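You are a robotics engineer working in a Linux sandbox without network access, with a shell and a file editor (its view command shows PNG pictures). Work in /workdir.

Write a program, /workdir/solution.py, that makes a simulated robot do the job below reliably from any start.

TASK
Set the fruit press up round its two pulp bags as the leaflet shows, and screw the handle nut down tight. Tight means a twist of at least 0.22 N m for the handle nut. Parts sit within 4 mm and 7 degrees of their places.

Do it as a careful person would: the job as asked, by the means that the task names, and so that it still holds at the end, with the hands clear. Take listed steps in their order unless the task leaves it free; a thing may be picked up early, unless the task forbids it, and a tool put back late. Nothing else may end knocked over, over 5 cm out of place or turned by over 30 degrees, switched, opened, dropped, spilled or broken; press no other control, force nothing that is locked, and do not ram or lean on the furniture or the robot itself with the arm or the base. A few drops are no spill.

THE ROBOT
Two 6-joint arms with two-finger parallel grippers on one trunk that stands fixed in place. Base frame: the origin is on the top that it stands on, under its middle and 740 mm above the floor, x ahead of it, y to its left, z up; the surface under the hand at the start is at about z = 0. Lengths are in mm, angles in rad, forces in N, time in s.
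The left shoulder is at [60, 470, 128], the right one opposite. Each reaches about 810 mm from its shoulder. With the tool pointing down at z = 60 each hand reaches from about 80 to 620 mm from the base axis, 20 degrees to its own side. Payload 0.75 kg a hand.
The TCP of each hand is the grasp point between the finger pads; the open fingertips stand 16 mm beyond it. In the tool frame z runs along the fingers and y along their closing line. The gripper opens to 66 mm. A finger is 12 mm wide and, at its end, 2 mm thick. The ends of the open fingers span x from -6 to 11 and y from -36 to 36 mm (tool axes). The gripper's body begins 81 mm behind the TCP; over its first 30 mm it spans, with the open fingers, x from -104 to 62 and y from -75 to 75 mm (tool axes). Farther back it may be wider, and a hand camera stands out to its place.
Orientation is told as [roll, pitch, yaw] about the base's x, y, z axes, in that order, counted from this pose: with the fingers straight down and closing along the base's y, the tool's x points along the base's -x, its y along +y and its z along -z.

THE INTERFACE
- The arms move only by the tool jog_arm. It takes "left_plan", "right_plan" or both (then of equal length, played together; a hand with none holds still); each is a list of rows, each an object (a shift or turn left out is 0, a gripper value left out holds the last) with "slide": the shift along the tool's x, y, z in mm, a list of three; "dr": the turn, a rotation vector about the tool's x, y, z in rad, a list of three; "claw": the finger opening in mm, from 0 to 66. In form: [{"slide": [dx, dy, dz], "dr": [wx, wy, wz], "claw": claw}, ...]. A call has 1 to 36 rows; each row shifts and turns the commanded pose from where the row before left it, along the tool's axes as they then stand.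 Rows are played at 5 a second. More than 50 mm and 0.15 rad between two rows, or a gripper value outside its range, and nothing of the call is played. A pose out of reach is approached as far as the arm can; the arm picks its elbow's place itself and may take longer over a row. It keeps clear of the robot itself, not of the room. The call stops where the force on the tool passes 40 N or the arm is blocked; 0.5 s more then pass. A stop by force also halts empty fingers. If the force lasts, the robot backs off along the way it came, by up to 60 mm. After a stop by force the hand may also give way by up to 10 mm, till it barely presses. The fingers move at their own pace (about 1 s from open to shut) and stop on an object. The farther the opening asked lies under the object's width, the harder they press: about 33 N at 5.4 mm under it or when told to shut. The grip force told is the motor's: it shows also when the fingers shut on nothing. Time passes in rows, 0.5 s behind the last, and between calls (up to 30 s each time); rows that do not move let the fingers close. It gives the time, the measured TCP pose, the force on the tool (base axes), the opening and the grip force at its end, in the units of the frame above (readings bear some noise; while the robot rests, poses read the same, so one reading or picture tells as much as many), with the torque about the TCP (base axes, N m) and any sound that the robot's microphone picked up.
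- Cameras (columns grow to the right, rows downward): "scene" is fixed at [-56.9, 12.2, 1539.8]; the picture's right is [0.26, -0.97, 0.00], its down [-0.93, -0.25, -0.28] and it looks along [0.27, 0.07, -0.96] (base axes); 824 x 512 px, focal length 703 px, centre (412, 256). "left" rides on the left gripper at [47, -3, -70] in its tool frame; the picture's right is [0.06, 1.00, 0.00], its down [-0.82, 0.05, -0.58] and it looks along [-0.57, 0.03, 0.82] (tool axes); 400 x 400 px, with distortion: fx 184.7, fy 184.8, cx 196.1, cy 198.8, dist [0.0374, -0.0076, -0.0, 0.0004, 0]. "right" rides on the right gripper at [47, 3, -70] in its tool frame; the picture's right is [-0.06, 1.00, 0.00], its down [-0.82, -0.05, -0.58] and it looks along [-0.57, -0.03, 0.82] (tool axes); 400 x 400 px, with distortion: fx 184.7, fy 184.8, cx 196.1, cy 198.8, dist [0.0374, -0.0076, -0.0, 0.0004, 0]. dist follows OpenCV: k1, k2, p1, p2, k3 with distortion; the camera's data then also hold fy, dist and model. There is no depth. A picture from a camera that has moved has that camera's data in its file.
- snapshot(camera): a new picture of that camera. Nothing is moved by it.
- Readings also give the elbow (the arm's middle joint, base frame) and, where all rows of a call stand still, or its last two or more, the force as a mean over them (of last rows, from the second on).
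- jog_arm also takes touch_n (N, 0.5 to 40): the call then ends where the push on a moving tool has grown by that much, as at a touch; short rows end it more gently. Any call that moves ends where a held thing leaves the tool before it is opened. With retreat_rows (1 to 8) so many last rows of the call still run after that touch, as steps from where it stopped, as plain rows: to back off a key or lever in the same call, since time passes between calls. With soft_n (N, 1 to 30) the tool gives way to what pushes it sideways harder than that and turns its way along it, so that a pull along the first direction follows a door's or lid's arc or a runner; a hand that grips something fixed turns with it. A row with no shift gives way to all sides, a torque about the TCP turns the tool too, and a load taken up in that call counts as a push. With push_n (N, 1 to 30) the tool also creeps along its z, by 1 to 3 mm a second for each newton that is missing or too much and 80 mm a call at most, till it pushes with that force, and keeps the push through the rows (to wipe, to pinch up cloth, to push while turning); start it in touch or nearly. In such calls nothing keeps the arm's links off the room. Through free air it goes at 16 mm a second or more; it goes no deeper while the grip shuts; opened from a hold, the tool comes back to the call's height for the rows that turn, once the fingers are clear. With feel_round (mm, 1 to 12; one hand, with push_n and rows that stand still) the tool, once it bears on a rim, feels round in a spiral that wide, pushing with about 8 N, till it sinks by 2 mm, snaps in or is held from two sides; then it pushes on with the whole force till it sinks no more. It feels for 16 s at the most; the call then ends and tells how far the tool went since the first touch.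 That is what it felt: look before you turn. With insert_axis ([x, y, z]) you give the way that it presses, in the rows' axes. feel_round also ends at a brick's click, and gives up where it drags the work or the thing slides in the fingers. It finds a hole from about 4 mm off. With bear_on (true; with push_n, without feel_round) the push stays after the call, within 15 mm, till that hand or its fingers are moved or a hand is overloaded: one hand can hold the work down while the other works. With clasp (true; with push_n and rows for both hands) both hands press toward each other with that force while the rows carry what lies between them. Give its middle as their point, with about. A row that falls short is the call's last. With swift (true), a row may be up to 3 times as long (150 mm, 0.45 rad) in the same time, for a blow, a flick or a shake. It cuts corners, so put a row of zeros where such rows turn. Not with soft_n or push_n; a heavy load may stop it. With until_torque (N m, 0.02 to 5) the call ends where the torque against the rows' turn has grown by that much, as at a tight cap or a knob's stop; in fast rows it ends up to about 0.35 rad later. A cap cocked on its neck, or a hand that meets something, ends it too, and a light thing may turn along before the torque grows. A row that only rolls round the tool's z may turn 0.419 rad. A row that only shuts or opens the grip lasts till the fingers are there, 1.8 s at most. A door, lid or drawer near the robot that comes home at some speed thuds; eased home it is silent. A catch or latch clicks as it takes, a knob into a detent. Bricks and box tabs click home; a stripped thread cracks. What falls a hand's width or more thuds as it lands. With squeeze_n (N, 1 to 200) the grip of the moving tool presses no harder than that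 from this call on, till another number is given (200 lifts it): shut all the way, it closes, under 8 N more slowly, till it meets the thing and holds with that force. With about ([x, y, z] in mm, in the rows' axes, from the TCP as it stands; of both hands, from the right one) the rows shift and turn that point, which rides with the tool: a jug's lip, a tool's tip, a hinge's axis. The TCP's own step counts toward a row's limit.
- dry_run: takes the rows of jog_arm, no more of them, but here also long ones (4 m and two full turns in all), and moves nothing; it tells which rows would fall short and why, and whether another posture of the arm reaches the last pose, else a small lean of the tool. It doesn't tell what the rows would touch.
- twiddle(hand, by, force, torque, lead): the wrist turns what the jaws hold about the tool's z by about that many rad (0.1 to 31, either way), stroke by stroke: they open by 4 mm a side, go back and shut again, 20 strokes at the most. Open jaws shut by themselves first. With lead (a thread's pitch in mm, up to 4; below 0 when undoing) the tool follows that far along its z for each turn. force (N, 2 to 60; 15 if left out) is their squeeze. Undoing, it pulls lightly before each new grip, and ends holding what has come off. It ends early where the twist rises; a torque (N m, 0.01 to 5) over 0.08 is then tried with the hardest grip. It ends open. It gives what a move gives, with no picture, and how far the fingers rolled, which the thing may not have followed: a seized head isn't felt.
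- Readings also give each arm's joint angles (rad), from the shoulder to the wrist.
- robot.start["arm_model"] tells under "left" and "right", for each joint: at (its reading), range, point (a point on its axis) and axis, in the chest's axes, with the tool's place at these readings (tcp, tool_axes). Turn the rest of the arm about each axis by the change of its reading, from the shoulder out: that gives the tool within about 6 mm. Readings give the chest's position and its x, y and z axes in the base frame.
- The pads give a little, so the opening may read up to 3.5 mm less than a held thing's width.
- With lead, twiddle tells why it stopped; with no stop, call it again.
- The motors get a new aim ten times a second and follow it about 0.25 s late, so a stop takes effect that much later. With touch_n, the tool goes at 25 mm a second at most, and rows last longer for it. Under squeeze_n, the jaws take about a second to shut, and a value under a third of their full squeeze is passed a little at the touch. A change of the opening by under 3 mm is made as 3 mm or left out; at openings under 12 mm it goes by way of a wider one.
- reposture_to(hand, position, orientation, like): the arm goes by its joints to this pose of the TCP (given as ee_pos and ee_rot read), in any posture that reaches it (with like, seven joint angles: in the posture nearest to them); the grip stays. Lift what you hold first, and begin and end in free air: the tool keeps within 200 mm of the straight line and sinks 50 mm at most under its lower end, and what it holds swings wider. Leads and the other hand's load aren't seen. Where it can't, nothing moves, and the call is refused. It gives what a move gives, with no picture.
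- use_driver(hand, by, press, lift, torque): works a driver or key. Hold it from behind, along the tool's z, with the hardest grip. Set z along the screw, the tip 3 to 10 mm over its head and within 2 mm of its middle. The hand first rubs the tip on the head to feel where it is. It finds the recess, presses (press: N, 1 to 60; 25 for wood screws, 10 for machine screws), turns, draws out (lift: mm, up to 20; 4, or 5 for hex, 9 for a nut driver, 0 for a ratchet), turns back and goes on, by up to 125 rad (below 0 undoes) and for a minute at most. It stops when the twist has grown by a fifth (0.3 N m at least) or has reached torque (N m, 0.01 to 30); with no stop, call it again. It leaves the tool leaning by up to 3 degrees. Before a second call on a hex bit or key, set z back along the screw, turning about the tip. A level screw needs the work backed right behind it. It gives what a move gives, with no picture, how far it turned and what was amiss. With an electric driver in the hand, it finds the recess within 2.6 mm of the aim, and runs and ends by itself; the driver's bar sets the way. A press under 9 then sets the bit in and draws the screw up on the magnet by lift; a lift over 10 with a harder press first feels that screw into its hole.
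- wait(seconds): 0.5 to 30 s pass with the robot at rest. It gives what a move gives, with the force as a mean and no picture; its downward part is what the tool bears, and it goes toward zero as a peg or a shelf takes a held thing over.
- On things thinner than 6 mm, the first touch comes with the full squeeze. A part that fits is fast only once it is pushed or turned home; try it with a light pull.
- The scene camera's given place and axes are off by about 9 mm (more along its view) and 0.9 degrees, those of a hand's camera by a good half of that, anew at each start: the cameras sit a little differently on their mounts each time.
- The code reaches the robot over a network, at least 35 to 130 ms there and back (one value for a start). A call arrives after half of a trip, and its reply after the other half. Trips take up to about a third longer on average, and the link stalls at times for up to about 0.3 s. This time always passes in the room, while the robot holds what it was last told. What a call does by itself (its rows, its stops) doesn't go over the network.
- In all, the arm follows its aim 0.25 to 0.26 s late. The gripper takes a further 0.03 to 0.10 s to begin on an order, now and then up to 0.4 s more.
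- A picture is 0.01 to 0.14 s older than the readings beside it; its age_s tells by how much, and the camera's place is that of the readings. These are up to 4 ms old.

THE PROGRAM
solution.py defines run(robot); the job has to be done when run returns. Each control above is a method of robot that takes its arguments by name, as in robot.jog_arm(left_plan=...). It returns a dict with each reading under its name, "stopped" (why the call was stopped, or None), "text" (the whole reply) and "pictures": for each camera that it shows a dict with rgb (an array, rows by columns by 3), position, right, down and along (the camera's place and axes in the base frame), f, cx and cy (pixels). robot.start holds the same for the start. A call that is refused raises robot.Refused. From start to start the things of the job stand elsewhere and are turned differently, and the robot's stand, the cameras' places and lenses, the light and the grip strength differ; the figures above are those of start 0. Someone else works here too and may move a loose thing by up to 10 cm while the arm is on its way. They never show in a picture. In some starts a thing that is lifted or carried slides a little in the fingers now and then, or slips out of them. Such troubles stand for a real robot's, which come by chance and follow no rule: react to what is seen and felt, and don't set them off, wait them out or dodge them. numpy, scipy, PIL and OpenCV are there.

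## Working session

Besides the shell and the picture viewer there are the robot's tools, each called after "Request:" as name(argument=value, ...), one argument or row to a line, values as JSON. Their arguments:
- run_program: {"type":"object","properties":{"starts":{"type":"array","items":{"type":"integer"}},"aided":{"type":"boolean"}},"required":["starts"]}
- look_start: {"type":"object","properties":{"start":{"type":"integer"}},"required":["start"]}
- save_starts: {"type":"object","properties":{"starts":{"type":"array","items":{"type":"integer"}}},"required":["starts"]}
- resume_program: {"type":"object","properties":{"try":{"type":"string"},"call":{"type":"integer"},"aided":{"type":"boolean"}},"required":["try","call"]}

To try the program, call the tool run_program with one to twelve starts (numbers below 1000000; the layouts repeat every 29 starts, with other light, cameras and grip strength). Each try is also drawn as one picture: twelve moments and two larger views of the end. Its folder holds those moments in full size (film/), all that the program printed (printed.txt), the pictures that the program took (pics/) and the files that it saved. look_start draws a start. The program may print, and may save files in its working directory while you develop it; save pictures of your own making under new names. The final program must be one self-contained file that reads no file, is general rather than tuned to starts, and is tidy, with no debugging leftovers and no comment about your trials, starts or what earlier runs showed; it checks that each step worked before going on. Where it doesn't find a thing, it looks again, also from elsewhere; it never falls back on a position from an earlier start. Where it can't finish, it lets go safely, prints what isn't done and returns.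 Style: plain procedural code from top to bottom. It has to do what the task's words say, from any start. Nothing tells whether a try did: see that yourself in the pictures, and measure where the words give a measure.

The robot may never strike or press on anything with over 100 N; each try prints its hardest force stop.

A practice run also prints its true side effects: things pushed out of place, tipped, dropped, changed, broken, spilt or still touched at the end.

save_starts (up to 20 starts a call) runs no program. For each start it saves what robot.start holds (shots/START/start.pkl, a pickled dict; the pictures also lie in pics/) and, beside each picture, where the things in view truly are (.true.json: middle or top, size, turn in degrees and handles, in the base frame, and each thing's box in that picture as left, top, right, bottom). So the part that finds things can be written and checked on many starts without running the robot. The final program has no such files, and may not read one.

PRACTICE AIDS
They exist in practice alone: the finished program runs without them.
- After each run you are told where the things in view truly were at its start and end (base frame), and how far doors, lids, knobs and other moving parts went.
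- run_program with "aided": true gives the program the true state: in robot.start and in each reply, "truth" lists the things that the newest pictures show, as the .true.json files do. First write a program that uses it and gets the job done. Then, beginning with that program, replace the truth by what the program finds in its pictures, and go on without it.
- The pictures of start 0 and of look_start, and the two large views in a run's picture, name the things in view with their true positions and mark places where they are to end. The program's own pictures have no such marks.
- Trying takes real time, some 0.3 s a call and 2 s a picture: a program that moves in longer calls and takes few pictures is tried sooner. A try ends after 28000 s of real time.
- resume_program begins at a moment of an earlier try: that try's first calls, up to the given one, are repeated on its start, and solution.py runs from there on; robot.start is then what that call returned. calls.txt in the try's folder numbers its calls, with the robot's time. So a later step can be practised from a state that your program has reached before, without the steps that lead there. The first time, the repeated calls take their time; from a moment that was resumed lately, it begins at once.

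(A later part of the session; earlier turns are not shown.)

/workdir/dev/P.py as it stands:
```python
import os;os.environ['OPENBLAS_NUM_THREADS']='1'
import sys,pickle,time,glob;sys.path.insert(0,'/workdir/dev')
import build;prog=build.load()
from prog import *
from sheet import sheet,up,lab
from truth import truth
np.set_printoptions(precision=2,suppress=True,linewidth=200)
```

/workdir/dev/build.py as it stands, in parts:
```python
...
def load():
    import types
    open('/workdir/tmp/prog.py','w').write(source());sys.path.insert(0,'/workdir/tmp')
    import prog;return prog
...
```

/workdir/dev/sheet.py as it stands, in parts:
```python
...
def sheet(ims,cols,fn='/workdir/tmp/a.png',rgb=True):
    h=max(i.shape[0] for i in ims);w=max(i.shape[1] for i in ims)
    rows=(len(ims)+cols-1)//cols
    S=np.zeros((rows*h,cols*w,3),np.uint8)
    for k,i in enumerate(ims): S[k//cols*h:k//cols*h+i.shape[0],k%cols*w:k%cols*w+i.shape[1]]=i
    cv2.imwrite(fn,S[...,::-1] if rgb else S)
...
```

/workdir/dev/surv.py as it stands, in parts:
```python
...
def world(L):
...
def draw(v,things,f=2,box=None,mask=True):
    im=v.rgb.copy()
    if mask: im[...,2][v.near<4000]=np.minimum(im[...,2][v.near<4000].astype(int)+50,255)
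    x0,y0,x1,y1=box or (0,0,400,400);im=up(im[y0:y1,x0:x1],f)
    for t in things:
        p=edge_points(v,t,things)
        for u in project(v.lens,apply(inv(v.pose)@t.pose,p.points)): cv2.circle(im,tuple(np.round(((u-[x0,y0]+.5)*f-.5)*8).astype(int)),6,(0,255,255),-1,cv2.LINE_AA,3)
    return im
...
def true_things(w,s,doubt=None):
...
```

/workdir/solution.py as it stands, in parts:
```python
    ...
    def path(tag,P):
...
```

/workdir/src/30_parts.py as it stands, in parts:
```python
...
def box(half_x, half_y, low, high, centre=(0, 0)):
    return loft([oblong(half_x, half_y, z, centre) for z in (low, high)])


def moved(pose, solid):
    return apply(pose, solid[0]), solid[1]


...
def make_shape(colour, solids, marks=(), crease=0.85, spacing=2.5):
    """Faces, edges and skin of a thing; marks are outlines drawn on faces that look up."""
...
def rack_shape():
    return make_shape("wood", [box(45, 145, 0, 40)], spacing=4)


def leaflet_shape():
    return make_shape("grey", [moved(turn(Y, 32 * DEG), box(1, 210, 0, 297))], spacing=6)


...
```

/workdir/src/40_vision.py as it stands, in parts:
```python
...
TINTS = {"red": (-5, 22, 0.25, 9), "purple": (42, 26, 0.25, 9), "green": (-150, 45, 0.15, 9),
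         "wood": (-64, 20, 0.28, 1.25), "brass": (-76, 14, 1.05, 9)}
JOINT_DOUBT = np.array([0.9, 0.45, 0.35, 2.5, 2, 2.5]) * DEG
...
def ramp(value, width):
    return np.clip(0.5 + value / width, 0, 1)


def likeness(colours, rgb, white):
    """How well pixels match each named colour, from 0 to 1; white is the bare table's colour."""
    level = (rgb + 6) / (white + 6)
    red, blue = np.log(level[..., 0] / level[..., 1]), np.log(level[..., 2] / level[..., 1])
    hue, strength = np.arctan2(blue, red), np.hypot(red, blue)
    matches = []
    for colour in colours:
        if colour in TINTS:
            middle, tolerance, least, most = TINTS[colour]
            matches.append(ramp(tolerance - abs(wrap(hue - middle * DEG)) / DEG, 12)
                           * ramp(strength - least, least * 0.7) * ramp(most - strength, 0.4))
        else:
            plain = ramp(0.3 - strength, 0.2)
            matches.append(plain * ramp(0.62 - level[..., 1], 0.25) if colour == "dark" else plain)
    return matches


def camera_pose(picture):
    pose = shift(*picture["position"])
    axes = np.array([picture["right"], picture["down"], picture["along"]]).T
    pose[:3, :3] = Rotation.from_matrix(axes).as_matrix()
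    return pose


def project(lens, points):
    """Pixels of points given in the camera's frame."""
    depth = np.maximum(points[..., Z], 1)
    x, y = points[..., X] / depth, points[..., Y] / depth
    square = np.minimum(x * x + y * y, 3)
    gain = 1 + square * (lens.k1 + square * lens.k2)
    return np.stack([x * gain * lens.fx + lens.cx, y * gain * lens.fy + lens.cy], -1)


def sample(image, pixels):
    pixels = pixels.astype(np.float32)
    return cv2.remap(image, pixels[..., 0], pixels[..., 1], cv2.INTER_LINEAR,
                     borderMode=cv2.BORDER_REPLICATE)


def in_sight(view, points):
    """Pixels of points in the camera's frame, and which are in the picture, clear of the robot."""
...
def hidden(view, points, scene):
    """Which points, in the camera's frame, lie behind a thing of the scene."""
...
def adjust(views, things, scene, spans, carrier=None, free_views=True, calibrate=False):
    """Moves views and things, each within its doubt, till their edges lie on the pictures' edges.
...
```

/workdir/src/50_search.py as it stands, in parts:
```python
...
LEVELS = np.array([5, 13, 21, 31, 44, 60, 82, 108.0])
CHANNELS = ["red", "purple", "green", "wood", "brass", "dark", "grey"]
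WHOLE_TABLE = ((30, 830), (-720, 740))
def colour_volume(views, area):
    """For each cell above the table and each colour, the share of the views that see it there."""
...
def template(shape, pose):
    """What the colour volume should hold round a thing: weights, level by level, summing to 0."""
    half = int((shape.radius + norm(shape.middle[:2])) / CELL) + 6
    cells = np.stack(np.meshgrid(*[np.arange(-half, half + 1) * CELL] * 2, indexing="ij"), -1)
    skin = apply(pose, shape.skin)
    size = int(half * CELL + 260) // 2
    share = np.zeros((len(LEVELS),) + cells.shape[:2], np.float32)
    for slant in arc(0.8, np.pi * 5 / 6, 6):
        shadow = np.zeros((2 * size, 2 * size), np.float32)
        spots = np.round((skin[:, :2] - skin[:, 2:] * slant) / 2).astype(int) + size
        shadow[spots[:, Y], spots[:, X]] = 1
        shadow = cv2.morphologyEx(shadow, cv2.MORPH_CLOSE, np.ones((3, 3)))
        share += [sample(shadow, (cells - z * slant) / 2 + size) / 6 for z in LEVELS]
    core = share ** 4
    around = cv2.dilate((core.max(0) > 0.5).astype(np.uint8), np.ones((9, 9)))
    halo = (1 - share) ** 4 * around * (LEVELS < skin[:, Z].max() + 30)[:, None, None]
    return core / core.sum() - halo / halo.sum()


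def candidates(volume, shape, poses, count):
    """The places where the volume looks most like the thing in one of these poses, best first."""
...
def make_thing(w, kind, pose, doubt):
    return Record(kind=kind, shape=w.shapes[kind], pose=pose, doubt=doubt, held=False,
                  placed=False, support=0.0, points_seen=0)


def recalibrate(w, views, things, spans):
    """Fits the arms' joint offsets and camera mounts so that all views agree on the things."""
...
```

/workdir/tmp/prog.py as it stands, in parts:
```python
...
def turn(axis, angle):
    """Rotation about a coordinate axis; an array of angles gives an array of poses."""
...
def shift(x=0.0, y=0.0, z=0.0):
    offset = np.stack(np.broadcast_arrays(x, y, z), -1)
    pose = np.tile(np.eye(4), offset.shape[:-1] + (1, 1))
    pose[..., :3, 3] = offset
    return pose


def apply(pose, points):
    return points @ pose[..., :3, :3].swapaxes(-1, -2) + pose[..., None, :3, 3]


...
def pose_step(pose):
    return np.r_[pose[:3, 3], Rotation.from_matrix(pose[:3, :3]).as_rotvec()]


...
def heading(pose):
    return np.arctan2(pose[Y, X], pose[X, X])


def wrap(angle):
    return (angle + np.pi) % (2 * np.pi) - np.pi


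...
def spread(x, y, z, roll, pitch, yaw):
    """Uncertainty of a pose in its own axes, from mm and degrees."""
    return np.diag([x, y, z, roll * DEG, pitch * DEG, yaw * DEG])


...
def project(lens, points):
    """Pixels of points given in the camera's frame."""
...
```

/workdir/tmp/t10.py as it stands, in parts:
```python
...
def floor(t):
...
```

View /workdir/tmp/a.png

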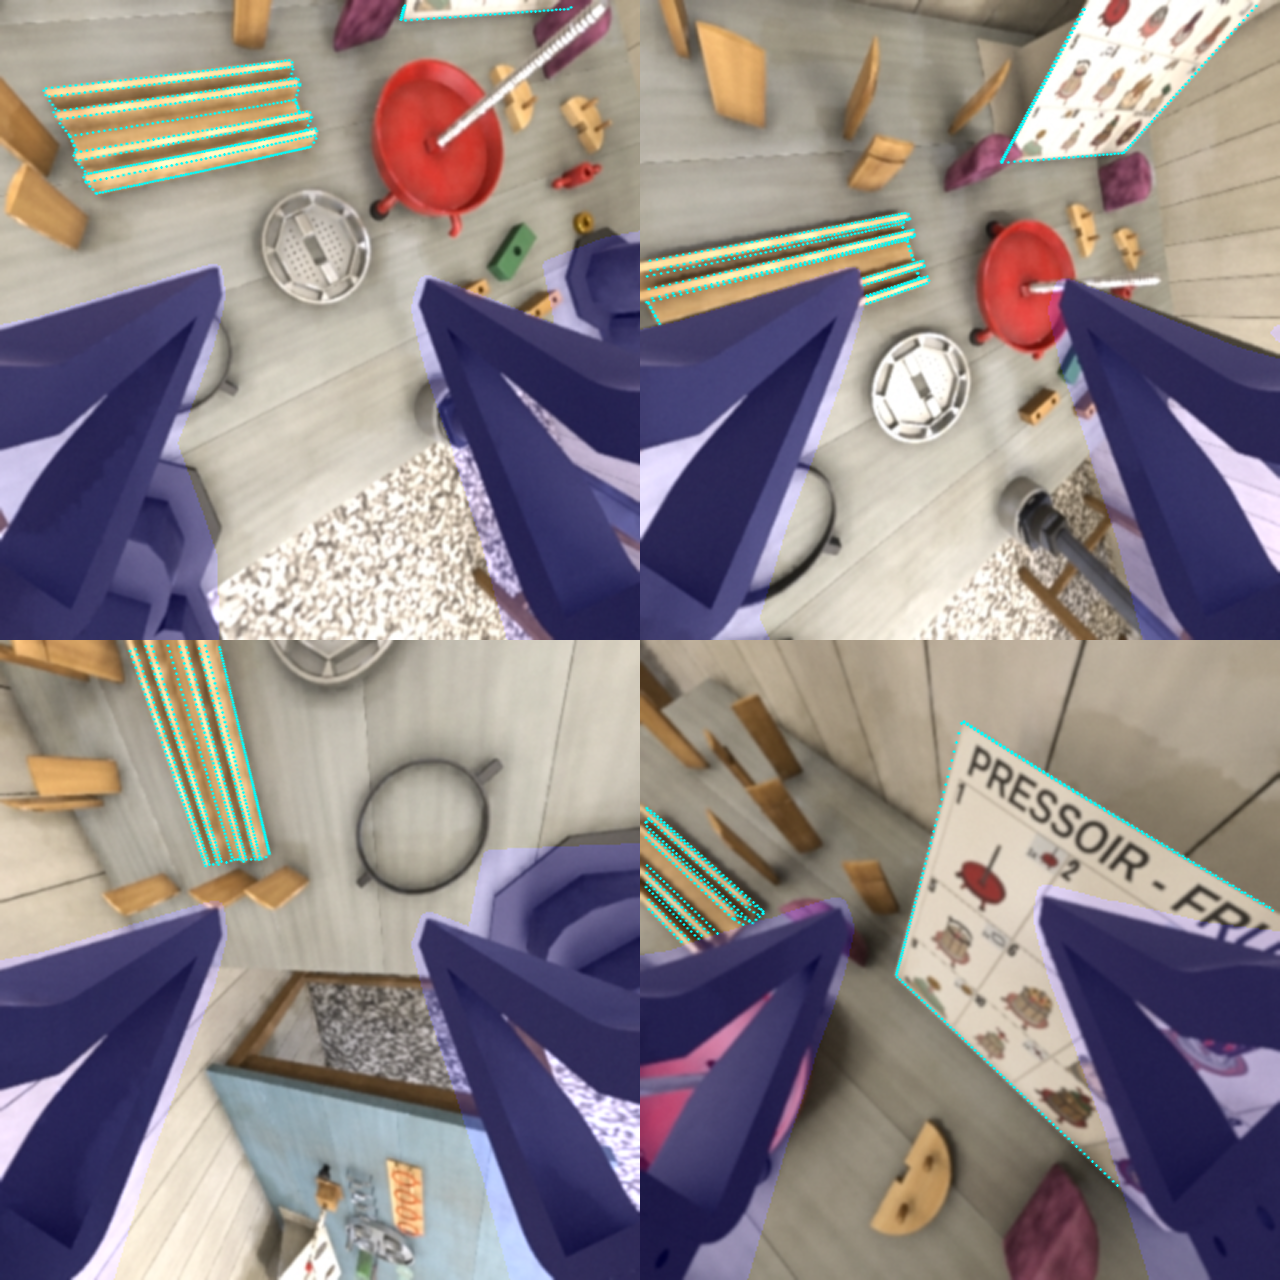

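```bash
cd /workdir && python - <<'E'
p='src/30_parts.py';s=open(p).read()
s=s.replace('''[box(45, 145, 0, 40)], spacing=4)''','''[box(50, 145.9, 0, 8)] + [
        box(4.2, 146, 0, 28.5, (x, 0)) for x in (-46.2, -22.2, 22.2, 46.2)], spacing=4)''')
s=s.replace('''make_shape("grey", [moved(turn(Y, 32 * DEG), box(1, 210, 0, 297))], spacing=6)''','''make_shape("pale", [moved(turn(Y, 29.5 * DEG), box(1, 211, 1, 305))], spacing=6)''')
open(p,'w').write(s)
p='src/40_vision.py';s=open(p).read()
a=s.index("    matches = []");b=s.index("def camera_pose")
s=s[:a]+'''    plain = ramp(0.3 - strength, 0.2)
    matches = []
    for colour in colours:
        if colour in TINTS:
            middle, tolerance, least, most = TINTS[colour]
            match = (ramp(tolerance - abs(wrap(hue - middle * DEG)) / DEG, 12)
                     * ramp(strength - least, least * 0.7) * ramp(most - strength, 0.4))
        elif colour == "dark":
            match = plain * ramp(0.62 - level[..., 1], 0.25)
        elif colour == "pale":
            match = plain * ramp(level[..., 1] - 1.1, 0.2)
        else:
            match = plain
        if colour == "wood":
            glaring = ramp(rgb[..., 0] - 242, 12) * ramp(-blue - 0.1, 0.1) * ramp(0.3 - red, 0.1)
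            match = np.maximum(match, glaring)
        matches.append(match)
    return matches


'''+s[b:]
open(p,'w').write(s)
p='src/50_search.py';s=open(p).read()
s=s.replace('"dark", "grey"]','"dark", "pale", "grey"]')
s+='''

def views_of(views, point, count):
    """The nearest views that have this point in sight."""
    seen = [apply(inv(view.pose), point) for view in views]
    order = np.argsort([norm(spot) for spot in seen])
    return [views[k] for k in order if in_sight(views[k], seen[k])[1].all()][:count]


def middle_of(thing):
    return apply(thing.pose, thing.shape.middle)[0]


def filling(views, thing, scene):
    """The share of the thing's visible skin that has its colour in the pictures, and its size."""
    skin = thing.shape.skin[::len(thing.shape.skin) // 150]
    skin = apply(thing.pose, thing.shape.middle + 0.9 * (skin - thing.shape.middle))
    others, matches = [item for item in scene if item is not thing], [np.zeros(0)]
    for view in views:
        points = apply(inv(view.pose), skin)
        pixels, clear = in_sight(view, points)
        clear[clear] = ~hidden(view, points[clear], others)
        rgb = sample(view.rgb, pixels[None])[0, clear].astype(np.float32)
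        matches.append(likeness([thing.shape.colour], rgb, view.white)[0])
    matches = np.concatenate(matches)
    return matches.sum() / (len(matches) + 1), len(matches) / len(skin)


def overlaps(thing, others):
    """Whether the thing shares its room with another."""
    skin = apply(thing.pose, thing.shape.skin[::5])
    for other in others:
        if norm(middle_of(thing) - middle_of(other)) < thing.shape.radius + other.shape.radius:
            local = apply(inv(other.pose), skin)
            if ((local > other.shape.low + 2) & (local < other.shape.high - 2)).all(1).mean() > (
                    0.4 if other.kind in ("rack", "base", "hoop") else 0.2):
                return True
    return False


def best_fit(w, views, kind, guesses, slack=4):
    """The thing of this kind that fits the views best, starting from each guess of its pose."""
    views = views_of(views, apply(guesses[0], w.shapes[kind].middle)[0], 9)
    trials = [make_thing(w, kind, pose, lying_doubt(pose, slack, 12)) for pose in guesses]
    for spans, keep in (((slack + 3, 4), 3), ((3, 2), 1)):
        for trial in trials:
            adjust(views, [trial], w.things + [trial], spans, free_views=False)
        trials = sorted(trials, key=lambda trial: -trial.support)[:keep]
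    trials[0].merit = trials[0].support * filling(views, trials[0], w.things)[0]
    return trials[0]


def lying_doubt(pose, distance, degrees):
    """Uncertainty of a thing that may shift and turn on what it rests on."""
    level = pose[:3, :3].T
    return block_diag(level, level) @ spread(distance, distance, 0.2, 0.05, 0.05, degrees)


def discover(w, views, volume, kind, count, slack=4):
    """Adds up to so many upright things of this kind to the scene; returns the new ones."""
    yaws = np.arange(0, PERIOD[kind], 15 if kind in ("rack", "leaflet") else 30) * DEG
    turns = turn(Z, np.arange(0, PERIOD[kind], YAW_STEP.get(kind, 180)) * DEG)
    found = []
    for score, pose in candidates(volume, w.shapes[kind], turn(Z, yaws), 2 * count + 4):
        if kind == "stave":
            pose = shift(z=ground_at(w, pose[:3, 3])) @ pose
        if not overlaps(make_thing(w, kind, pose, None), w.things):
            found.append(best_fit(w, views, kind, pose @ turns, slack));found[-1].score=score
    new = []
    for thing in sorted(found, key=lambda thing: -thing.merit):
        ok= len(new) < count and thing.merit > 0.15 and not overlaps(thing, w.things)
        if DEBUG: print(kind,ok,thing.pose[:3,3],round(heading(thing.pose)/DEG),'%.2f sup %.2f merit %.2f'%(thing.score,thing.support,thing.merit),thing.points_seen)
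        if ok:
            thing.doubt = lying_doubt(thing.pose, 3, 4)
            w.things.append(thing)
            new.append(thing)
    return new


def ground_at(w, point):
    """The height of what a thing at this spot would stand on: the table or the rack's floor."""
    for rack in of_kind(w, "rack"):
        if (abs(apply(inv(rack.pose), point)[0, :2]) < rack.shape.high[:2]).all():
            return 8.0
    return 0.0


def of_kind(w, kind):
    return [thing for thing in w.things if thing.kind == kind]


DEBUG=False
PERIOD = {"base": 360, "floor": 180, "bag": 360, "stave": 360, "hoop": 180, "board": 360,
          "block": 180, "plate": 180, "washer": 1, "nut": 180, "rack": 180, "leaflet": 360}
YAW_STEP = {"base": 15, "floor": 15, "hoop": 15, "bag": 60, "board": 180, "stave": 180, "leaflet":360}
'''
open(p,'w').write(s)
E
cat > tmp/u7.py <<'E'
import sys;sys.path.insert(0,'dev')
from surv import *
prog.DEBUG=len(sys.argv)==2
for s in map(int,sys.argv[1:]):
    L=pickle.load(open(f'runs/009_start{s}/log.pkl','rb'));w=world(L);V=views(w,L)
    t=time.time();vol=colour_volume(V,((150,600),(-300,300)));c=candidates(vol,w.shapes['base'],[np.eye(4)],1)
    b=make_thing(w,'base',c[0][1],spread(15,15,.01,.01,.01,.01))
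    for sp in ((30,20),(16,10),(8,5)): recalibrate(w,V,[b],sp)
    b=best_fit(w,V,'base',b.pose@turn(Z,np.arange(0,360,15)*DEG));b.doubt=lying_doubt(b.pose,10,3);w.things=[b]
    recalibrate(w,V,[b],(6,4))
    vol=colour_volume(V,WHOLE_TABLE)
    for k,n in (('rack',1),('bag',2),('plate',1),('floor',1),('hoop',1)): discover(w,V,vol,k,n,8)
    for th in w.things: th.doubt=lying_doubt(th.pose,10,4)
    for sp in ((10,6),(5,3)): recalibrate(w,V,w.things,sp)
    w.things=[b];print('t',time.time()-t)
    vol=colour_volume(V,WHOLE_TABLE)
    for k,n in (('rack',1),('leaflet',1),('bag',2),('plate',1),('floor',1),('hoop',1),('nut',1),('washer',1),('stave',8),('board',2),('block',2)): discover(w,V,vol,k,n)
    for sp in ((5,3),(3,2)): recalibrate(w,V,w.things,sp)
    print(s,'t',time.time()-t,len(w.things))
    T=true_things(w,s);off=T[0].pose@inv(b.pose);print('gauge',pose_step(off))
    out=[]
    for th in T:
        c=min(of_kind(w,th.kind),key=lambda x:norm((off@x.pose-th.pose)[:3,3]),default=None)
        if c is None: out.append(th.kind+' MISSING');continue
        d=inv(th.pose)@off@c.pose;P=PERIOD[th.kind];out.append('%s %.1f/%.0f'%(th.kind,norm(d[:3,3]),(heading(d)/DEG+P/2)%P-P/2))
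    print(out)
    for v in V: v.pose=v.fitted
    pickle.dump((w,V),open(f'tmp/det{s}.pkl','wb'))
E
python tmp/u7.py 21
```

```text
rack True [511.75 198.54   2.84] 0 0.53 sup 0.71 merit 0.56 3719
rack False [512.17 255.7    2.59] 0 0.41 sup 0.55 merit 0.39 4050
rack False [603.2   82.45   0.03] 74 0.25 sup 0.06 merit 0.03 3312
rack False [724.1  154.62  -0.02] 136 0.24 sup 0.05 merit 0.02 3419
rack False [ 399.37 -457.57   -0.01] 149 0.26 sup 0.04 merit 0.01 3065
rack False [ 279.79 -483.68   -0.05] 59 0.19 sup 0.05 merit 0.01 3051
bag True [610.06 -88.25   0.85] 6 0.58 sup 0.72 merit 0.71 433
bag True [ 521.41 -503.44    0.27] -92 0.63 sup 0.63 merit 0.62 321
plate True [ 188.77 -249.65   -1.  ] 29 0.79 sup 0.68 merit 0.67 664
floor True [314.23 109.68  -0.25] 97 0.43 sup 0.57 merit 0.57 3796
floor False [309.58 607.86  -0.12] -119 0.23 sup 0.28 merit 0.25 2020
floor False [254.58 338.66  -0.45] 166 0.23 sup 0.23 merit 0.23 2488
floor False [271.72 596.62  -0.14] 102 0.27 sup 0.26 merit 0.23 1787
floor False [381.3  579.29  -0.12] 91 0.22 sup 0.22 merit 0.19 2789
floor False [246.87 683.01  -0.03] 58 0.34 sup 0.27 merit 0.17 1172
hoop True [252.31 344.43   0.89] -55 0.45 sup 0.47 merit 0.22 1132
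hoop False [ 589.38 -119.37    0.  ] 127 0.12 sup 0.05 merit 0.02 1133
hoop False [ 225.25 -476.27    0.04] 61 0.16 sup 0.06 merit 0.01 842
hoop False [106.17 -45.34   0.02] -134 0.12 sup 0.05 merit 0.01 985
hoop False [  82. -452.    0.] 30 0.14 sup 0.00 merit 0.00 0
t 10.622658491134644
rack True [511.28 196.67   2.86] 0 0.54 sup 0.68 merit 0.51 3643
rack False [512.08 259.96   2.52] -1 0.41 sup 0.55 merit 0.39 4037
rack False [595.62  83.49   0.06] 73 0.25 sup 0.06 merit 0.03 3312
rack False [722.53 153.31  -0.01] 136 0.25 sup 0.04 merit 0.02 3429
rack False [ 399.99 -451.15    0.01] 150 0.26 sup 0.04 merit 0.01 3053
rack False [ 280.64 -484.48   -0.06] 59 0.19 sup 0.04 merit 0.01 3078
leaflet False [ 831.91 -429.39    0.06] -180 0.28 sup 0.08 merit 0.06 1443
leaflet False [ 830.53 -547.27    0.04] -180 0.31 sup 0.07 merit 0.06 1114
leaflet False [ 669.69 -648.33   -0.11] 62 0.38 sup 0.07 merit 0.05 1088
leaflet False [ 648.93 -433.35   -0.1 ] 75 0.28 sup 0.07 merit 0.05 1884
leaflet False [ 649.   -174.09    0.06] -58 0.29 sup 0.09 merit 0.04 1444
leaflet False [ 35.21 218.63  -0.02] -2 0.30 sup 0.05 merit 0.02 729
bag True [608.75 -88.35   1.33] 6 0.58 sup 0.80 merit 0.79 434
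bag True [ 520.33 -502.65    0.16] -92 0.63 sup 0.78 merit 0.77 317
plate True [ 188.26 -249.26   -0.76] 29 0.79 sup 0.70 merit 0.69 664
floor True [313.62 109.01  -0.38] 97 0.43 sup 0.58 merit 0.57 3799
floor False [308.78 605.5   -0.03] -92 0.23 sup 0.27 merit 0.23 2009
floor False [259.38 341.6   -0.12] 28 0.23 sup 0.23 merit 0.23 2505
floor False [273.48 590.05  -0.02] 104 0.27 sup 0.25 merit 0.22 1801
floor False [381.75 576.76  -0.02] -134 0.22 sup 0.21 merit 0.19 2778
floor False [243.21 686.63   0.05] -153 0.34 sup 0.27 merit 0.16 1147
hoop True [251.71 343.18   0.6 ] 125 0.45 sup 0.54 merit 0.26 1137
hoop False [ 588.57 -119.93    0.02] 127 0.12 sup 0.05 merit 0.02 1127
hoop False [ 590.24 -152.87    0.06] 115 0.12 sup 0.03 merit 0.01 1365
hoop False [ 224.97 -475.33    0.03] 61 0.16 sup 0.06 merit 0.01 843
hoop False [  82. -452.    0.] 30 0.14 sup 0.00 merit 0.00 0
nut True [ 272.62 -461.34   -0.65] 89 0.80 sup 0.69 merit 0.68 514
washer False [ 180.78 -458.97   -0.05] -8 0.19 sup 0.22 merit 0.03 204
stave True [425.93 379.2    0.34] 52 0.48 sup 0.53 merit 0.45 628
stave True [687.24  77.63   0.64] -118 0.49 sup 0.49 merit 0.43 592
stave True [ 682.43 -101.03    1.22] -140 0.51 sup 0.51 merit 0.43 601
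stave True [773.41 219.28   0.77] 72 0.42 sup 0.52 merit 0.43 500
stave True [611.69  87.     0.42] 163 0.46 sup 0.52 merit 0.43 620
stave True [678.6  368.85   0.49] 33 0.56 sup 0.52 merit 0.42 483
stave True [510.26 374.14   0.68] 52 0.45 sup 0.49 merit 0.41 564
stave True [699.46 195.99   0.75] -24 0.51 sup 0.48 merit 0.39 604
stave False [223.73 570.08  -0.01] 54 0.40 sup 0.21 merit 0.11 155
stave False [483.54 322.83   7.94] 121 0.26 sup 0.12 merit 0.08 591
stave False [184.36 632.11   0.03] 116 0.38 sup 0.17 merit 0.07 156
stave False [  85.56 -275.63   -0.06] -174 0.27 sup 0.16 merit 0.07 270
stave False [ 183.32 -455.86   -0.16] -99 0.53 sup 0.17 merit 0.06 229
stave False [ 155.79 -120.62    0.11] -148 0.28 sup 0.10 merit 0.04 541
stave False [ 348.86 -552.64    0.08] 3 0.35 sup 0.10 merit 0.04 489
stave False [699.52 704.14  -0.01] -45 0.27 sup 0.13 merit 0.04 234
stave False [ 436.07 -382.9    -0.03] -9 0.44 sup 0.07 merit 0.04 602
stave False [155.27 -88.82   0.06] 45 0.29 sup 0.08 merit 0.03 523
stave False [ 393.12 -524.11    0.08] -102 0.34 sup 0.08 merit 0.03 477
stave False [  79.98 -229.81   -0.01] -126 0.29 sup 0.07 merit 0.02 361
board True [ 372.09 -547.92    0.13] -66 0.68 sup 0.52 merit 0.40 718
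board True [ 453.34 -377.75    1.16] -81 0.62 sup 0.49 merit 0.37 806
board False [151.58 682.18   0.05] -154 0.42 sup 0.16 merit 0.12 156
board False [ 159.22 -105.49    0.08] 5 0.43 sup 0.15 merit 0.08 703
board False [  77.29 -257.35    0.15] 6 0.44 sup 0.11 merit 0.07 434
board False [739.05 181.27   0.07] -103 0.38 sup 0.09 merit 0.00 397
block True [  77.33 -256.28   -0.2 ] 98 0.54 sup 0.63 merit 0.48 349
block True [ 154.79 -105.72   -0.42] 95 0.56 sup 0.59 merit 0.45 550
block False [156.63 679.85  -0.04] 118 0.56 sup 0.14 merit 0.11 104
block False [ 182.94 -443.83   -0.06] 71 0.40 sup 0.18 merit 0.10 258
block False [215.18 589.27   0.05] 115 0.45 sup 0.19 merit 0.07 148
block False [731.5  184.08   0.06] 146 0.44 sup 0.20 merit 0.00 226
21 t 25.441104650497437 20
gauge [-2.16 -2.28 -1.58 -0.   -0.    0.02]
['base 0.0/0', 'floor 6.1/0', 'stave 7.9/0', 'stave 7.8/0', 'stave 4.5/-0', 'stave 5.5/0', 'stave 6.7/1', 'stave 6.1/0', 'stave 3.3/1', 'stave 8.3/-0', 'hoop 8.0/1', 'bag 2.2/0', 'board 1.6/0', 'block 5.4/1', 'bag 4.2/0', 'board 5.0/1']
```

```bash
cd /workdir && python - <<'E'
p='src/50_search.py';s=open(p).read()
s=s.replace("spread(distance, distance, 0.2, 0.05, 0.05, degrees)","spread(distance, distance, 0.01, 0.01, 0.01, degrees)")
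s=s.replace("    for slant in arc(0.8, np.pi * 5 / 6, 6):\n","    for slant in -arc(0.8, np.pi / 3 if shape.colour == \"pale\" else np.pi * 5 / 6, 6):\n")
s=s.replace('''    yaws = np.arange(0, PERIOD[kind], 15 if kind in ("rack", "leaflet") else 30) * DEG
''','''    yaws = (np.arange(-12, 13, 4) if kind in ("rack", "leaflet") else np.arange(0, PERIOD[kind], 30)) * DEG
''')
open(p,'w').write(s)
p='tmp/u7.py';s=open(p).read()
s=s.replace("off=T[0].pose@inv(b.pose);","A=np.array([th.pose[:3,3] for th in T if of_kind(w,th.kind)]);B=np.array([min((x.pose[:3,3] for x in of_kind(w,th.kind)),key=lambda x:norm(x-th.pose[:3,3])) for th in T if of_kind(w,th.kind)]);ok=norm(A-B,axis=1)<30;A=A[ok];B=B[ok];off=np.eye(4);off[:3,:3]=Rotation.align_vectors(A-A.mean(0),B-B.mean(0))[0].as_matrix();off[:3,3]=A.mean(0)-off[:3,:3]@B.mean(0);")
open(p,'w').write(s)
E
python - <<'E'
import sys;sys.path.insert(0,'/workdir/dev')
from surv import *
ims=[]
for s,c in ((21,(183,-457)),(9,(568,-278)),(2,(255,-305))):
    w,V,T=pickle.load(open(f'tmp/tru{s}.pkl','rb'))
    for v in views_of(V,np.array([*c,10.]),4):
        u=project(v.lens,apply(inv(v.pose),np.array([*c,10.]))[0]).astype(int);x0,y0=np.clip(u-20,0,360);cr=v.rgb[y0:y0+40,x0:x0+40]
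        lev=(cr.astype(float)+6)/(v.white+6);r,b=np.log(lev[...,0]/lev[...,1]),np.log(lev[...,2]/lev[...,1]);st=np.hypot(r,b);m=st>.6*st.max()
        print(s,np.percentile(np.arctan2(b,r)[m]/DEG,[10,50,90]),np.percentile(st[m],[10,50,90]));ims.append(up(cr,6))
    for k in ('stave','board','block'):
      H=[]
      for t in of_kind(Record(things=T),k):
        for v in views_of(V,middle_of(t),4):
            u=project(v.lens,apply(inv(v.pose),middle_of(t))[0]).astype(int);lev=(v.rgb[u[1],u[0]]+6.)/(v.white+6);r,b=np.log(lev[0]/lev[1]),np.log(lev[2]/lev[1]);H.append((np.arctan2(b,r)/DEG,np.hypot(r,b)))
      print(k,np.percentile(H,[5,50,95],axis=0).T.ravel())
sheet(ims,6)
E
python tmp/u7.py 21 | grep -E "leaf|^21|gauge|base"
```

```text
21 [-77.86 -76.37 -73.56] [0.72 0.87 1.  ]
21 [-74.49 -72.95 -70.19] [0.67 0.86 0.99]
21 [-76.09 -75.3  -74.2 ] [0.92 0.97 1.05]
21 [-79.14 -76.31 -75.36] [1.06 1.14 1.55]
stave [-60.18 -57.17 -52.61   0.37   0.42   0.5 ]
board [-60.95 -60.06 -59.08   0.32   0.36   0.37]
block [-58.13 -56.23 -54.68   0.33   0.36   0.38]
9 [-76.02 -75.24 -73.3 ] [0.78 0.98 1.04]
9 [-76.3  -75.29 -73.9 ] [0.75 0.87 0.96]
9 [-76.14 -75.37 -74.48] [0.8  0.89 0.97]
9 [-75.62 -74.16 -72.86] [0.81 0.92 1.02]
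stave [-60.28 -57.05 -49.06   0.32   0.46   0.57]
board [-61.1  -58.39 -56.77   0.31   0.32   0.37]
block [-53.39 -52.8  -49.31   0.29   0.32   0.37]
2 [-77.15 -75.9  -73.03] [0.7  0.85 0.97]
2 [-86.8  -78.97 -75.74] [0.73 0.84 0.99]
2 [-72.11 -68.72 -61.39] [0.75 0.9  1.11]
2 [-75.68 -74.28 -72.71] [0.81 0.9  1.09]
stave [-65.62 -59.64 -53.32   0.35   0.44   0.5 ]
board [-72.3  -61.21 -57.8    0.27   0.31   0.34]
block [-62.75 -60.86 -56.21   0.32   0.53   0.63]
leaflet True [ 609.86 -324.3     0.01] -3 0.29 sup 0.34 merit 0.26 1552
leaflet False [ 608.28 -437.79    0.  ] -1 0.26 sup 0.25 merit 0.20 1287
leaflet False [ 612.97 -255.14    0.  ] -3 0.27 sup 0.25 merit 0.16 1508
leaflet False [ 598.03 -558.32    0.  ] -3 0.19 sup 0.27 merit 0.15 957
leaflet False [ 31.58 -24.01  -0.  ] -1 0.15 sup 0.06 merit 0.02 1080
leaflet False [ 36.6  204.88  -0.  ] 3 0.24 sup 0.03 merit 0.01 782
21 t 24.261983394622803 21
gauge [ 0.27 -0.07 -0.    0.   -0.    0.01]
['base 1.9/-0', 'floor 2.8/-0', 'stave 2.6/-0', 'stave 2.8/0', 'stave 0.7/-1', 'stave 1.6/-0', 'stave 2.7/0', 'stave 2.2/-0', 'stave 1.9/0', 'stave 2.9/-1', 'hoop 3.3/1', 'bag 2.1/-0', 'board 2.9/-0', 'block 3.5/0', 'bag 5.0/-0', 'board 4.9/1']
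```

View /workdir/tmp/a.png

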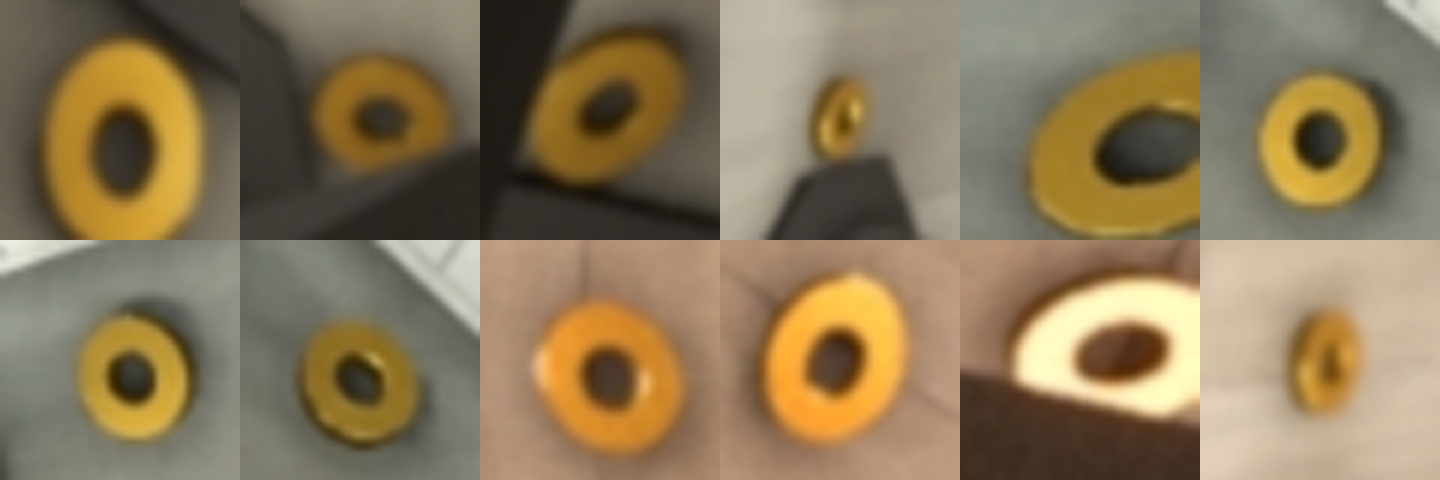

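```bash
cd /workdir && python - <<'E'
p='src/40_vision.py';s=open(p).read()
s=s.replace('"wood": (-64, 20, 0.28, 1.25), "brass": (-76, 14, 1.05, 9)','"wood": (-60, 20, 0.2, 0.9), "brass": (-77, 13, 0.6, 9)')
open(p,'w').write(s)
p='src/50_search.py';s=open(p).read()
s=s.replace('''    found = []
    for score''','''    if kind == "leaflet":
        turns = shift(y=np.arange(-150, 151, 15))
    found = []
    for score''').replace("2 * count + 4):","1 if kind in ('rack','leaflet') else 2 * count + 3):")
open(p,'w').write(s)
p='tmp/u7.py';s=open(p).read()
s=s.replace("for sp in ((5,3),(3,2)): recalibrate(w,V,w.things,sp)","for sp in ((5,3),(3,2),(2,2)): recalibrate(w,V,w.things,sp)\n    print([(t.kind,round(float(t.merit),2)) for t in w.things])")
open(p,'w').write(s)
E
(python tmp/u7.py 21 9 2 > tmp/o1.txt &  python tmp/u7.py 17 7 5 > tmp/o2.txt; wait); cat tmp/o1.txt tmp/o2.txt
```

```text
t 9.45811128616333
[('base', 0.37), ('rack', 0.71), ('leaflet', 0.43), ('bag', 0.79), ('bag', 0.79), ('plate', 0.7), ('floor', 0.56), ('hoop', 0.26), ('nut', 0.69), ('washer', 0.43), ('stave', 0.6), ('stave', 0.56), ('stave', 0.56), ('stave', 0.56), ('stave', 0.53), ('stave', 0.51), ('stave', 0.5), ('stave', 0.48), ('board', 0.62), ('board', 0.59), ('block', 0.7), ('block', 0.67)]
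21 t 23.472100496292114 22
gauge [ 0.52 -0.18 -0.01 -0.   -0.    0.01]
['base 1.9/-0', 'floor 2.7/-0', 'stave 2.3/0', 'stave 2.5/0', 'stave 0.6/-1', 'stave 1.5/-0', 'stave 2.4/0', 'stave 2.0/-0', 'stave 1.7/0', 'stave 2.6/-1', 'hoop 3.1/1', 'bag 2.0/-0', 'board 2.5/-0', 'block 3.2/1', 'bag 4.2/-0', 'board 4.1/1']
t 9.465495347976685
[('base', 0.42), ('rack', 0.47), ('leaflet', 0.39), ('bag', 0.89), ('bag', 0.86), ('plate', 0.72), ('floor', 0.69), ('hoop', 0.31), ('nut', 0.72), ('washer', 0.64), ('stave', 0.7), ('stave', 0.66), ('stave', 0.62), ('stave', 0.61), ('stave', 0.58), ('stave', 0.58), ('stave', 0.54), ('stave', 0.53), ('board', 0.68), ('board', 0.62), ('block', 0.78), ('block', 0.72)]
9 t 22.182950735092163 22
gauge [-4.13 -3.5  -0.01  0.   -0.   -0.01]
['base 2.6/-0', 'floor 1.5/-0', 'stave 2.6/-1', 'stave 3.0/0', 'stave 1.1/-0', 'stave 2.5/0', 'stave 90.8/25', 'stave 0.3/0', 'stave 2.8/1', 'stave 3.4/-0', 'hoop 2.2/-0', 'bag 1.8/1', 'board 3.2/-0', 'block 3.3/0', 'bag 3.3/-0', 'board 4.1/0']
t 10.16152286529541
[('base', 0.38), ('rack', 0.6), ('leaflet', 0.3), ('bag', 0.72), ('bag', 0.65), ('plate', 0.8), ('floor', 0.57), ('hoop', 0.23), ('nut', 0.75), ('washer', 0.32), ('stave', 0.61), ('stave', 0.59), ('stave', 0.59), ('stave', 0.59), ('stave', 0.57), ('stave', 0.52), ('stave', 0.43), ('stave', 0.2), ('board', 0.63), ('board', 0.58), ('block', 0.73), ('block', 0.64)]
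2 t 24.971084117889404 22
gauge [-11.23  -3.06  -0.07   0.    -0.    -0.01]
['base 1.8/0', 'floor 2.7/-0', 'stave 2.2/0', 'stave 8.0/29', 'stave 1.0/-0', 'stave 0.3/1', 'stave 1.4/-0', 'stave 0.3/-1', 'stave 1.1/-1', 'stave 4.0/0', 'hoop 1.8/-0', 'bag 1.4/0', 'board 2.6/0', 'block 3.1/-0', 'bag 2.1/-0', 'board 3.8/0']
t 9.140676736831665
[('base', 0.38), ('rack', 0.52), ('leaflet', 0.4), ('bag', 0.76), ('bag', 0.67), ('plate', 0.71), ('floor', 0.68), ('hoop', 0.27), ('nut', 0.63), ('washer', 0.39), ('stave', 0.67), ('stave', 0.64), ('stave', 0.6), ('stave', 0.5), ('stave', 0.5), ('stave', 0.48), ('stave', 0.38), ('stave', 0.2), ('board', 0.58), ('board', 0.49), ('block', 0.7), ('block', 0.67)]
17 t 22.79311203956604 22
gauge [-3.1   0.02  0.02 -0.    0.    0.  ]
['base 1.9/0', 'floor 3.3/-0', 'stave 1.5/1', 'stave 3.7/-1', 'stave 1.1/1', 'stave 6.8/-135', 'stave 4.3/-0', 'stave 2.4/1', 'stave 1.9/-1', 'stave 1.4/1', 'hoop 3.0/1', 'bag 1.9/0', 'board 1.6/0', 'block 1.8/-0', 'bag 3.4/-1', 'board 3.8/-0']
t 10.207575559616089
[('base', 0.38), ('rack', 0.61), ('leaflet', 0.36), ('bag', 0.83), ('bag', 0.81), ('plate', 0.73), ('floor', 0.55), ('hoop', 0.31), ('nut', 0.68), ('washer', 0.37), ('stave', 0.69), ('stave', 0.69), ('stave', 0.63), ('stave', 0.61), ('stave', 0.6), ('stave', 0.55), ('stave', 0.5), ('stave', 0.49), ('board', 0.69), ('board', 0.64), ('block', 0.79), ('block', 0.79)]
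7 t 24.275534629821777 22
gauge [ 1.22 -0.91 -0.   -0.   -0.   -0.  ]
['base 1.9/-0', 'floor 2.2/-0', 'stave 2.6/0', 'stave 3.0/0', 'stave 2.8/-0', 'stave 2.0/0', 'stave 2.3/-0', 'stave 1.4/-0', 'stave 3.5/-0', 'stave 1.4/-0', 'hoop 3.4/0', 'bag 2.8/0', 'board 2.9/0', 'block 2.9/0', 'bag 3.8/0', 'board 4.2/-0']
t 10.196600437164307
[('base', 0.38), ('rack', 0.53), ('bag', 0.86), ('bag', 0.75), ('plate', 0.73), ('floor', 0.59), ('hoop', 0.25), ('nut', 0.63), ('washer', 0.51), ('stave', 0.64), ('stave', 0.59), ('stave', 0.58), ('stave', 0.54), ('stave', 0.52), ('stave', 0.5), ('stave', 0.49), ('stave', 0.48), ('board', 0.68), ('board', 0.6), ('block', 0.74), ('block', 0.71)]
5 t 24.350847005844116 21
gauge [-6.99 -0.25 -0.    0.   -0.    0.01]
['base 1.6/0', 'floor 1.9/-0', 'stave 2.3/0', 'stave 4.7/-0', 'stave 5.2/1', 'stave 1.3/1', 'stave 2.9/-0', 'stave 1.2/1', 'stave 1.9/0', 'stave 1.1/0', 'hoop 4.0/1', 'bag 2.0/0', 'board 5.6/-0', 'block 4.5/-0', 'bag 5.1/1', 'board 5.6/0']
```

```bash
cd /workdir && python - <<'E'
import sys;sys.path.insert(0,'/workdir/dev')
from surv import *
ims=[]
for s in (9,2,17,21,7,5):
    w,V=pickle.load(open(f'tmp/det{s}.pkl','rb'));T=true_things(w,s)
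    A=np.array([th.pose[:3,3] for th in T]);B=np.array([min((x.pose[:3,3] for x in of_kind(w,th.kind)),key=lambda x:norm(x-th.pose[:3,3])) for th in T]);ok=norm(A-B,axis=1)<18
    M=np.linalg.lstsq(np.c_[A[ok,:2]-[400,0],np.ones(ok.sum())],(B-A)[ok,:2],rcond=None)[0];print(s,(M[:2]*100).ravel(),M[2],(np.c_[A[ok,:2]-[400,0],np.ones(ok.sum())]@M-(B-A)[ok,:2]).std(0),[a.errors[12:15]*[5.5,3.5,1.5] for a in w.arms])
    if s in (9,2,17):
        th=T[{9:6,2:3,17:5}[s]];print(th.pose[:3,3],[x.pose[:3,3].round() for x in of_kind(w,'stave')])
        for v in views_of(V,middle_of(th),4):
            u=project(v.lens,apply(inv(v.pose),middle_of(th))[0]).astype(int);x0,y0=np.clip(u-75,0,250)
            ims.append(draw(v,w.things,3,(x0,y0,x0+150,y0+150),False))
sheet(ims,4)
E
```

```text
9 [ 0.76  1.04 -0.99  0.74] [3.84 5.83] [0.66 0.37] [array([-1.71,  5.87,  2.76]), array([ 3.38, -5.98,  1.52])]
[544. 505.   8.] [array([143., 354.,   0.]), array([137., 373.,   0.]), array([409., 531.,   0.]), array([633., 506.,   0.]), array([620., 593.,   0.]), array([513., 268.,   8.]), array([547., 625.,   0.]), array([438., 283.,   0.])]
2 [ 0.6   0.86 -0.74  0.57] [10.7   4.87] [0.8  0.54] [array([-0.62,  1.62,  3.3 ]), array([ 3.3 , -1.26,  2.65])]
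[494. 380.   8.] [array([636., 397.,   0.]), array([585., 340.,  -0.]), array([562., 151.,   0.]), array([640., 158.,  -0.]), array([569.,  38.,  -0.]), array([388., 230.,   0.]), array([434., 573.,   0.]), array([509., 391.,   8.])]
17 [ 0.68 -0.31  0.24  0.67] [ 3.05 -1.36] [0.93 1.93] [array([1.19, 3.84, 2.57]), array([-0.06, -3.31,  2.43])]
[426. 195.   8.] [array([587.,   3.,   0.]), array([453., 526.,   0.]), array([533., 503.,   0.]), array([644., 141.,  -0.]), array([368., 176.,   0.]), array([576., 140.,   0.]), array([313., 153.,   0.]), array([427., 188.,   8.])]
21 [ 0.77 -1.16  1.13  0.72] [-1.38 -4.48] [0.65 0.38] [array([-0.84,  3.22,  2.46]), array([ 3.05, -4.17,  2.71])]
7 [ 0.86  0.56 -0.47  0.83] [-1.67  1.33] [0.56 0.32] [array([1.93, 3.6 , 3.24]), array([ 1.74, -3.64,  1.52])]
5 [ 0.92 -0.76  0.99  1.09] [ 6.04 -5.56] [0.69 0.4 ] [array([1.67, 5.4 , 3.97]), array([-1.08, -5.71,  3.25])]
```

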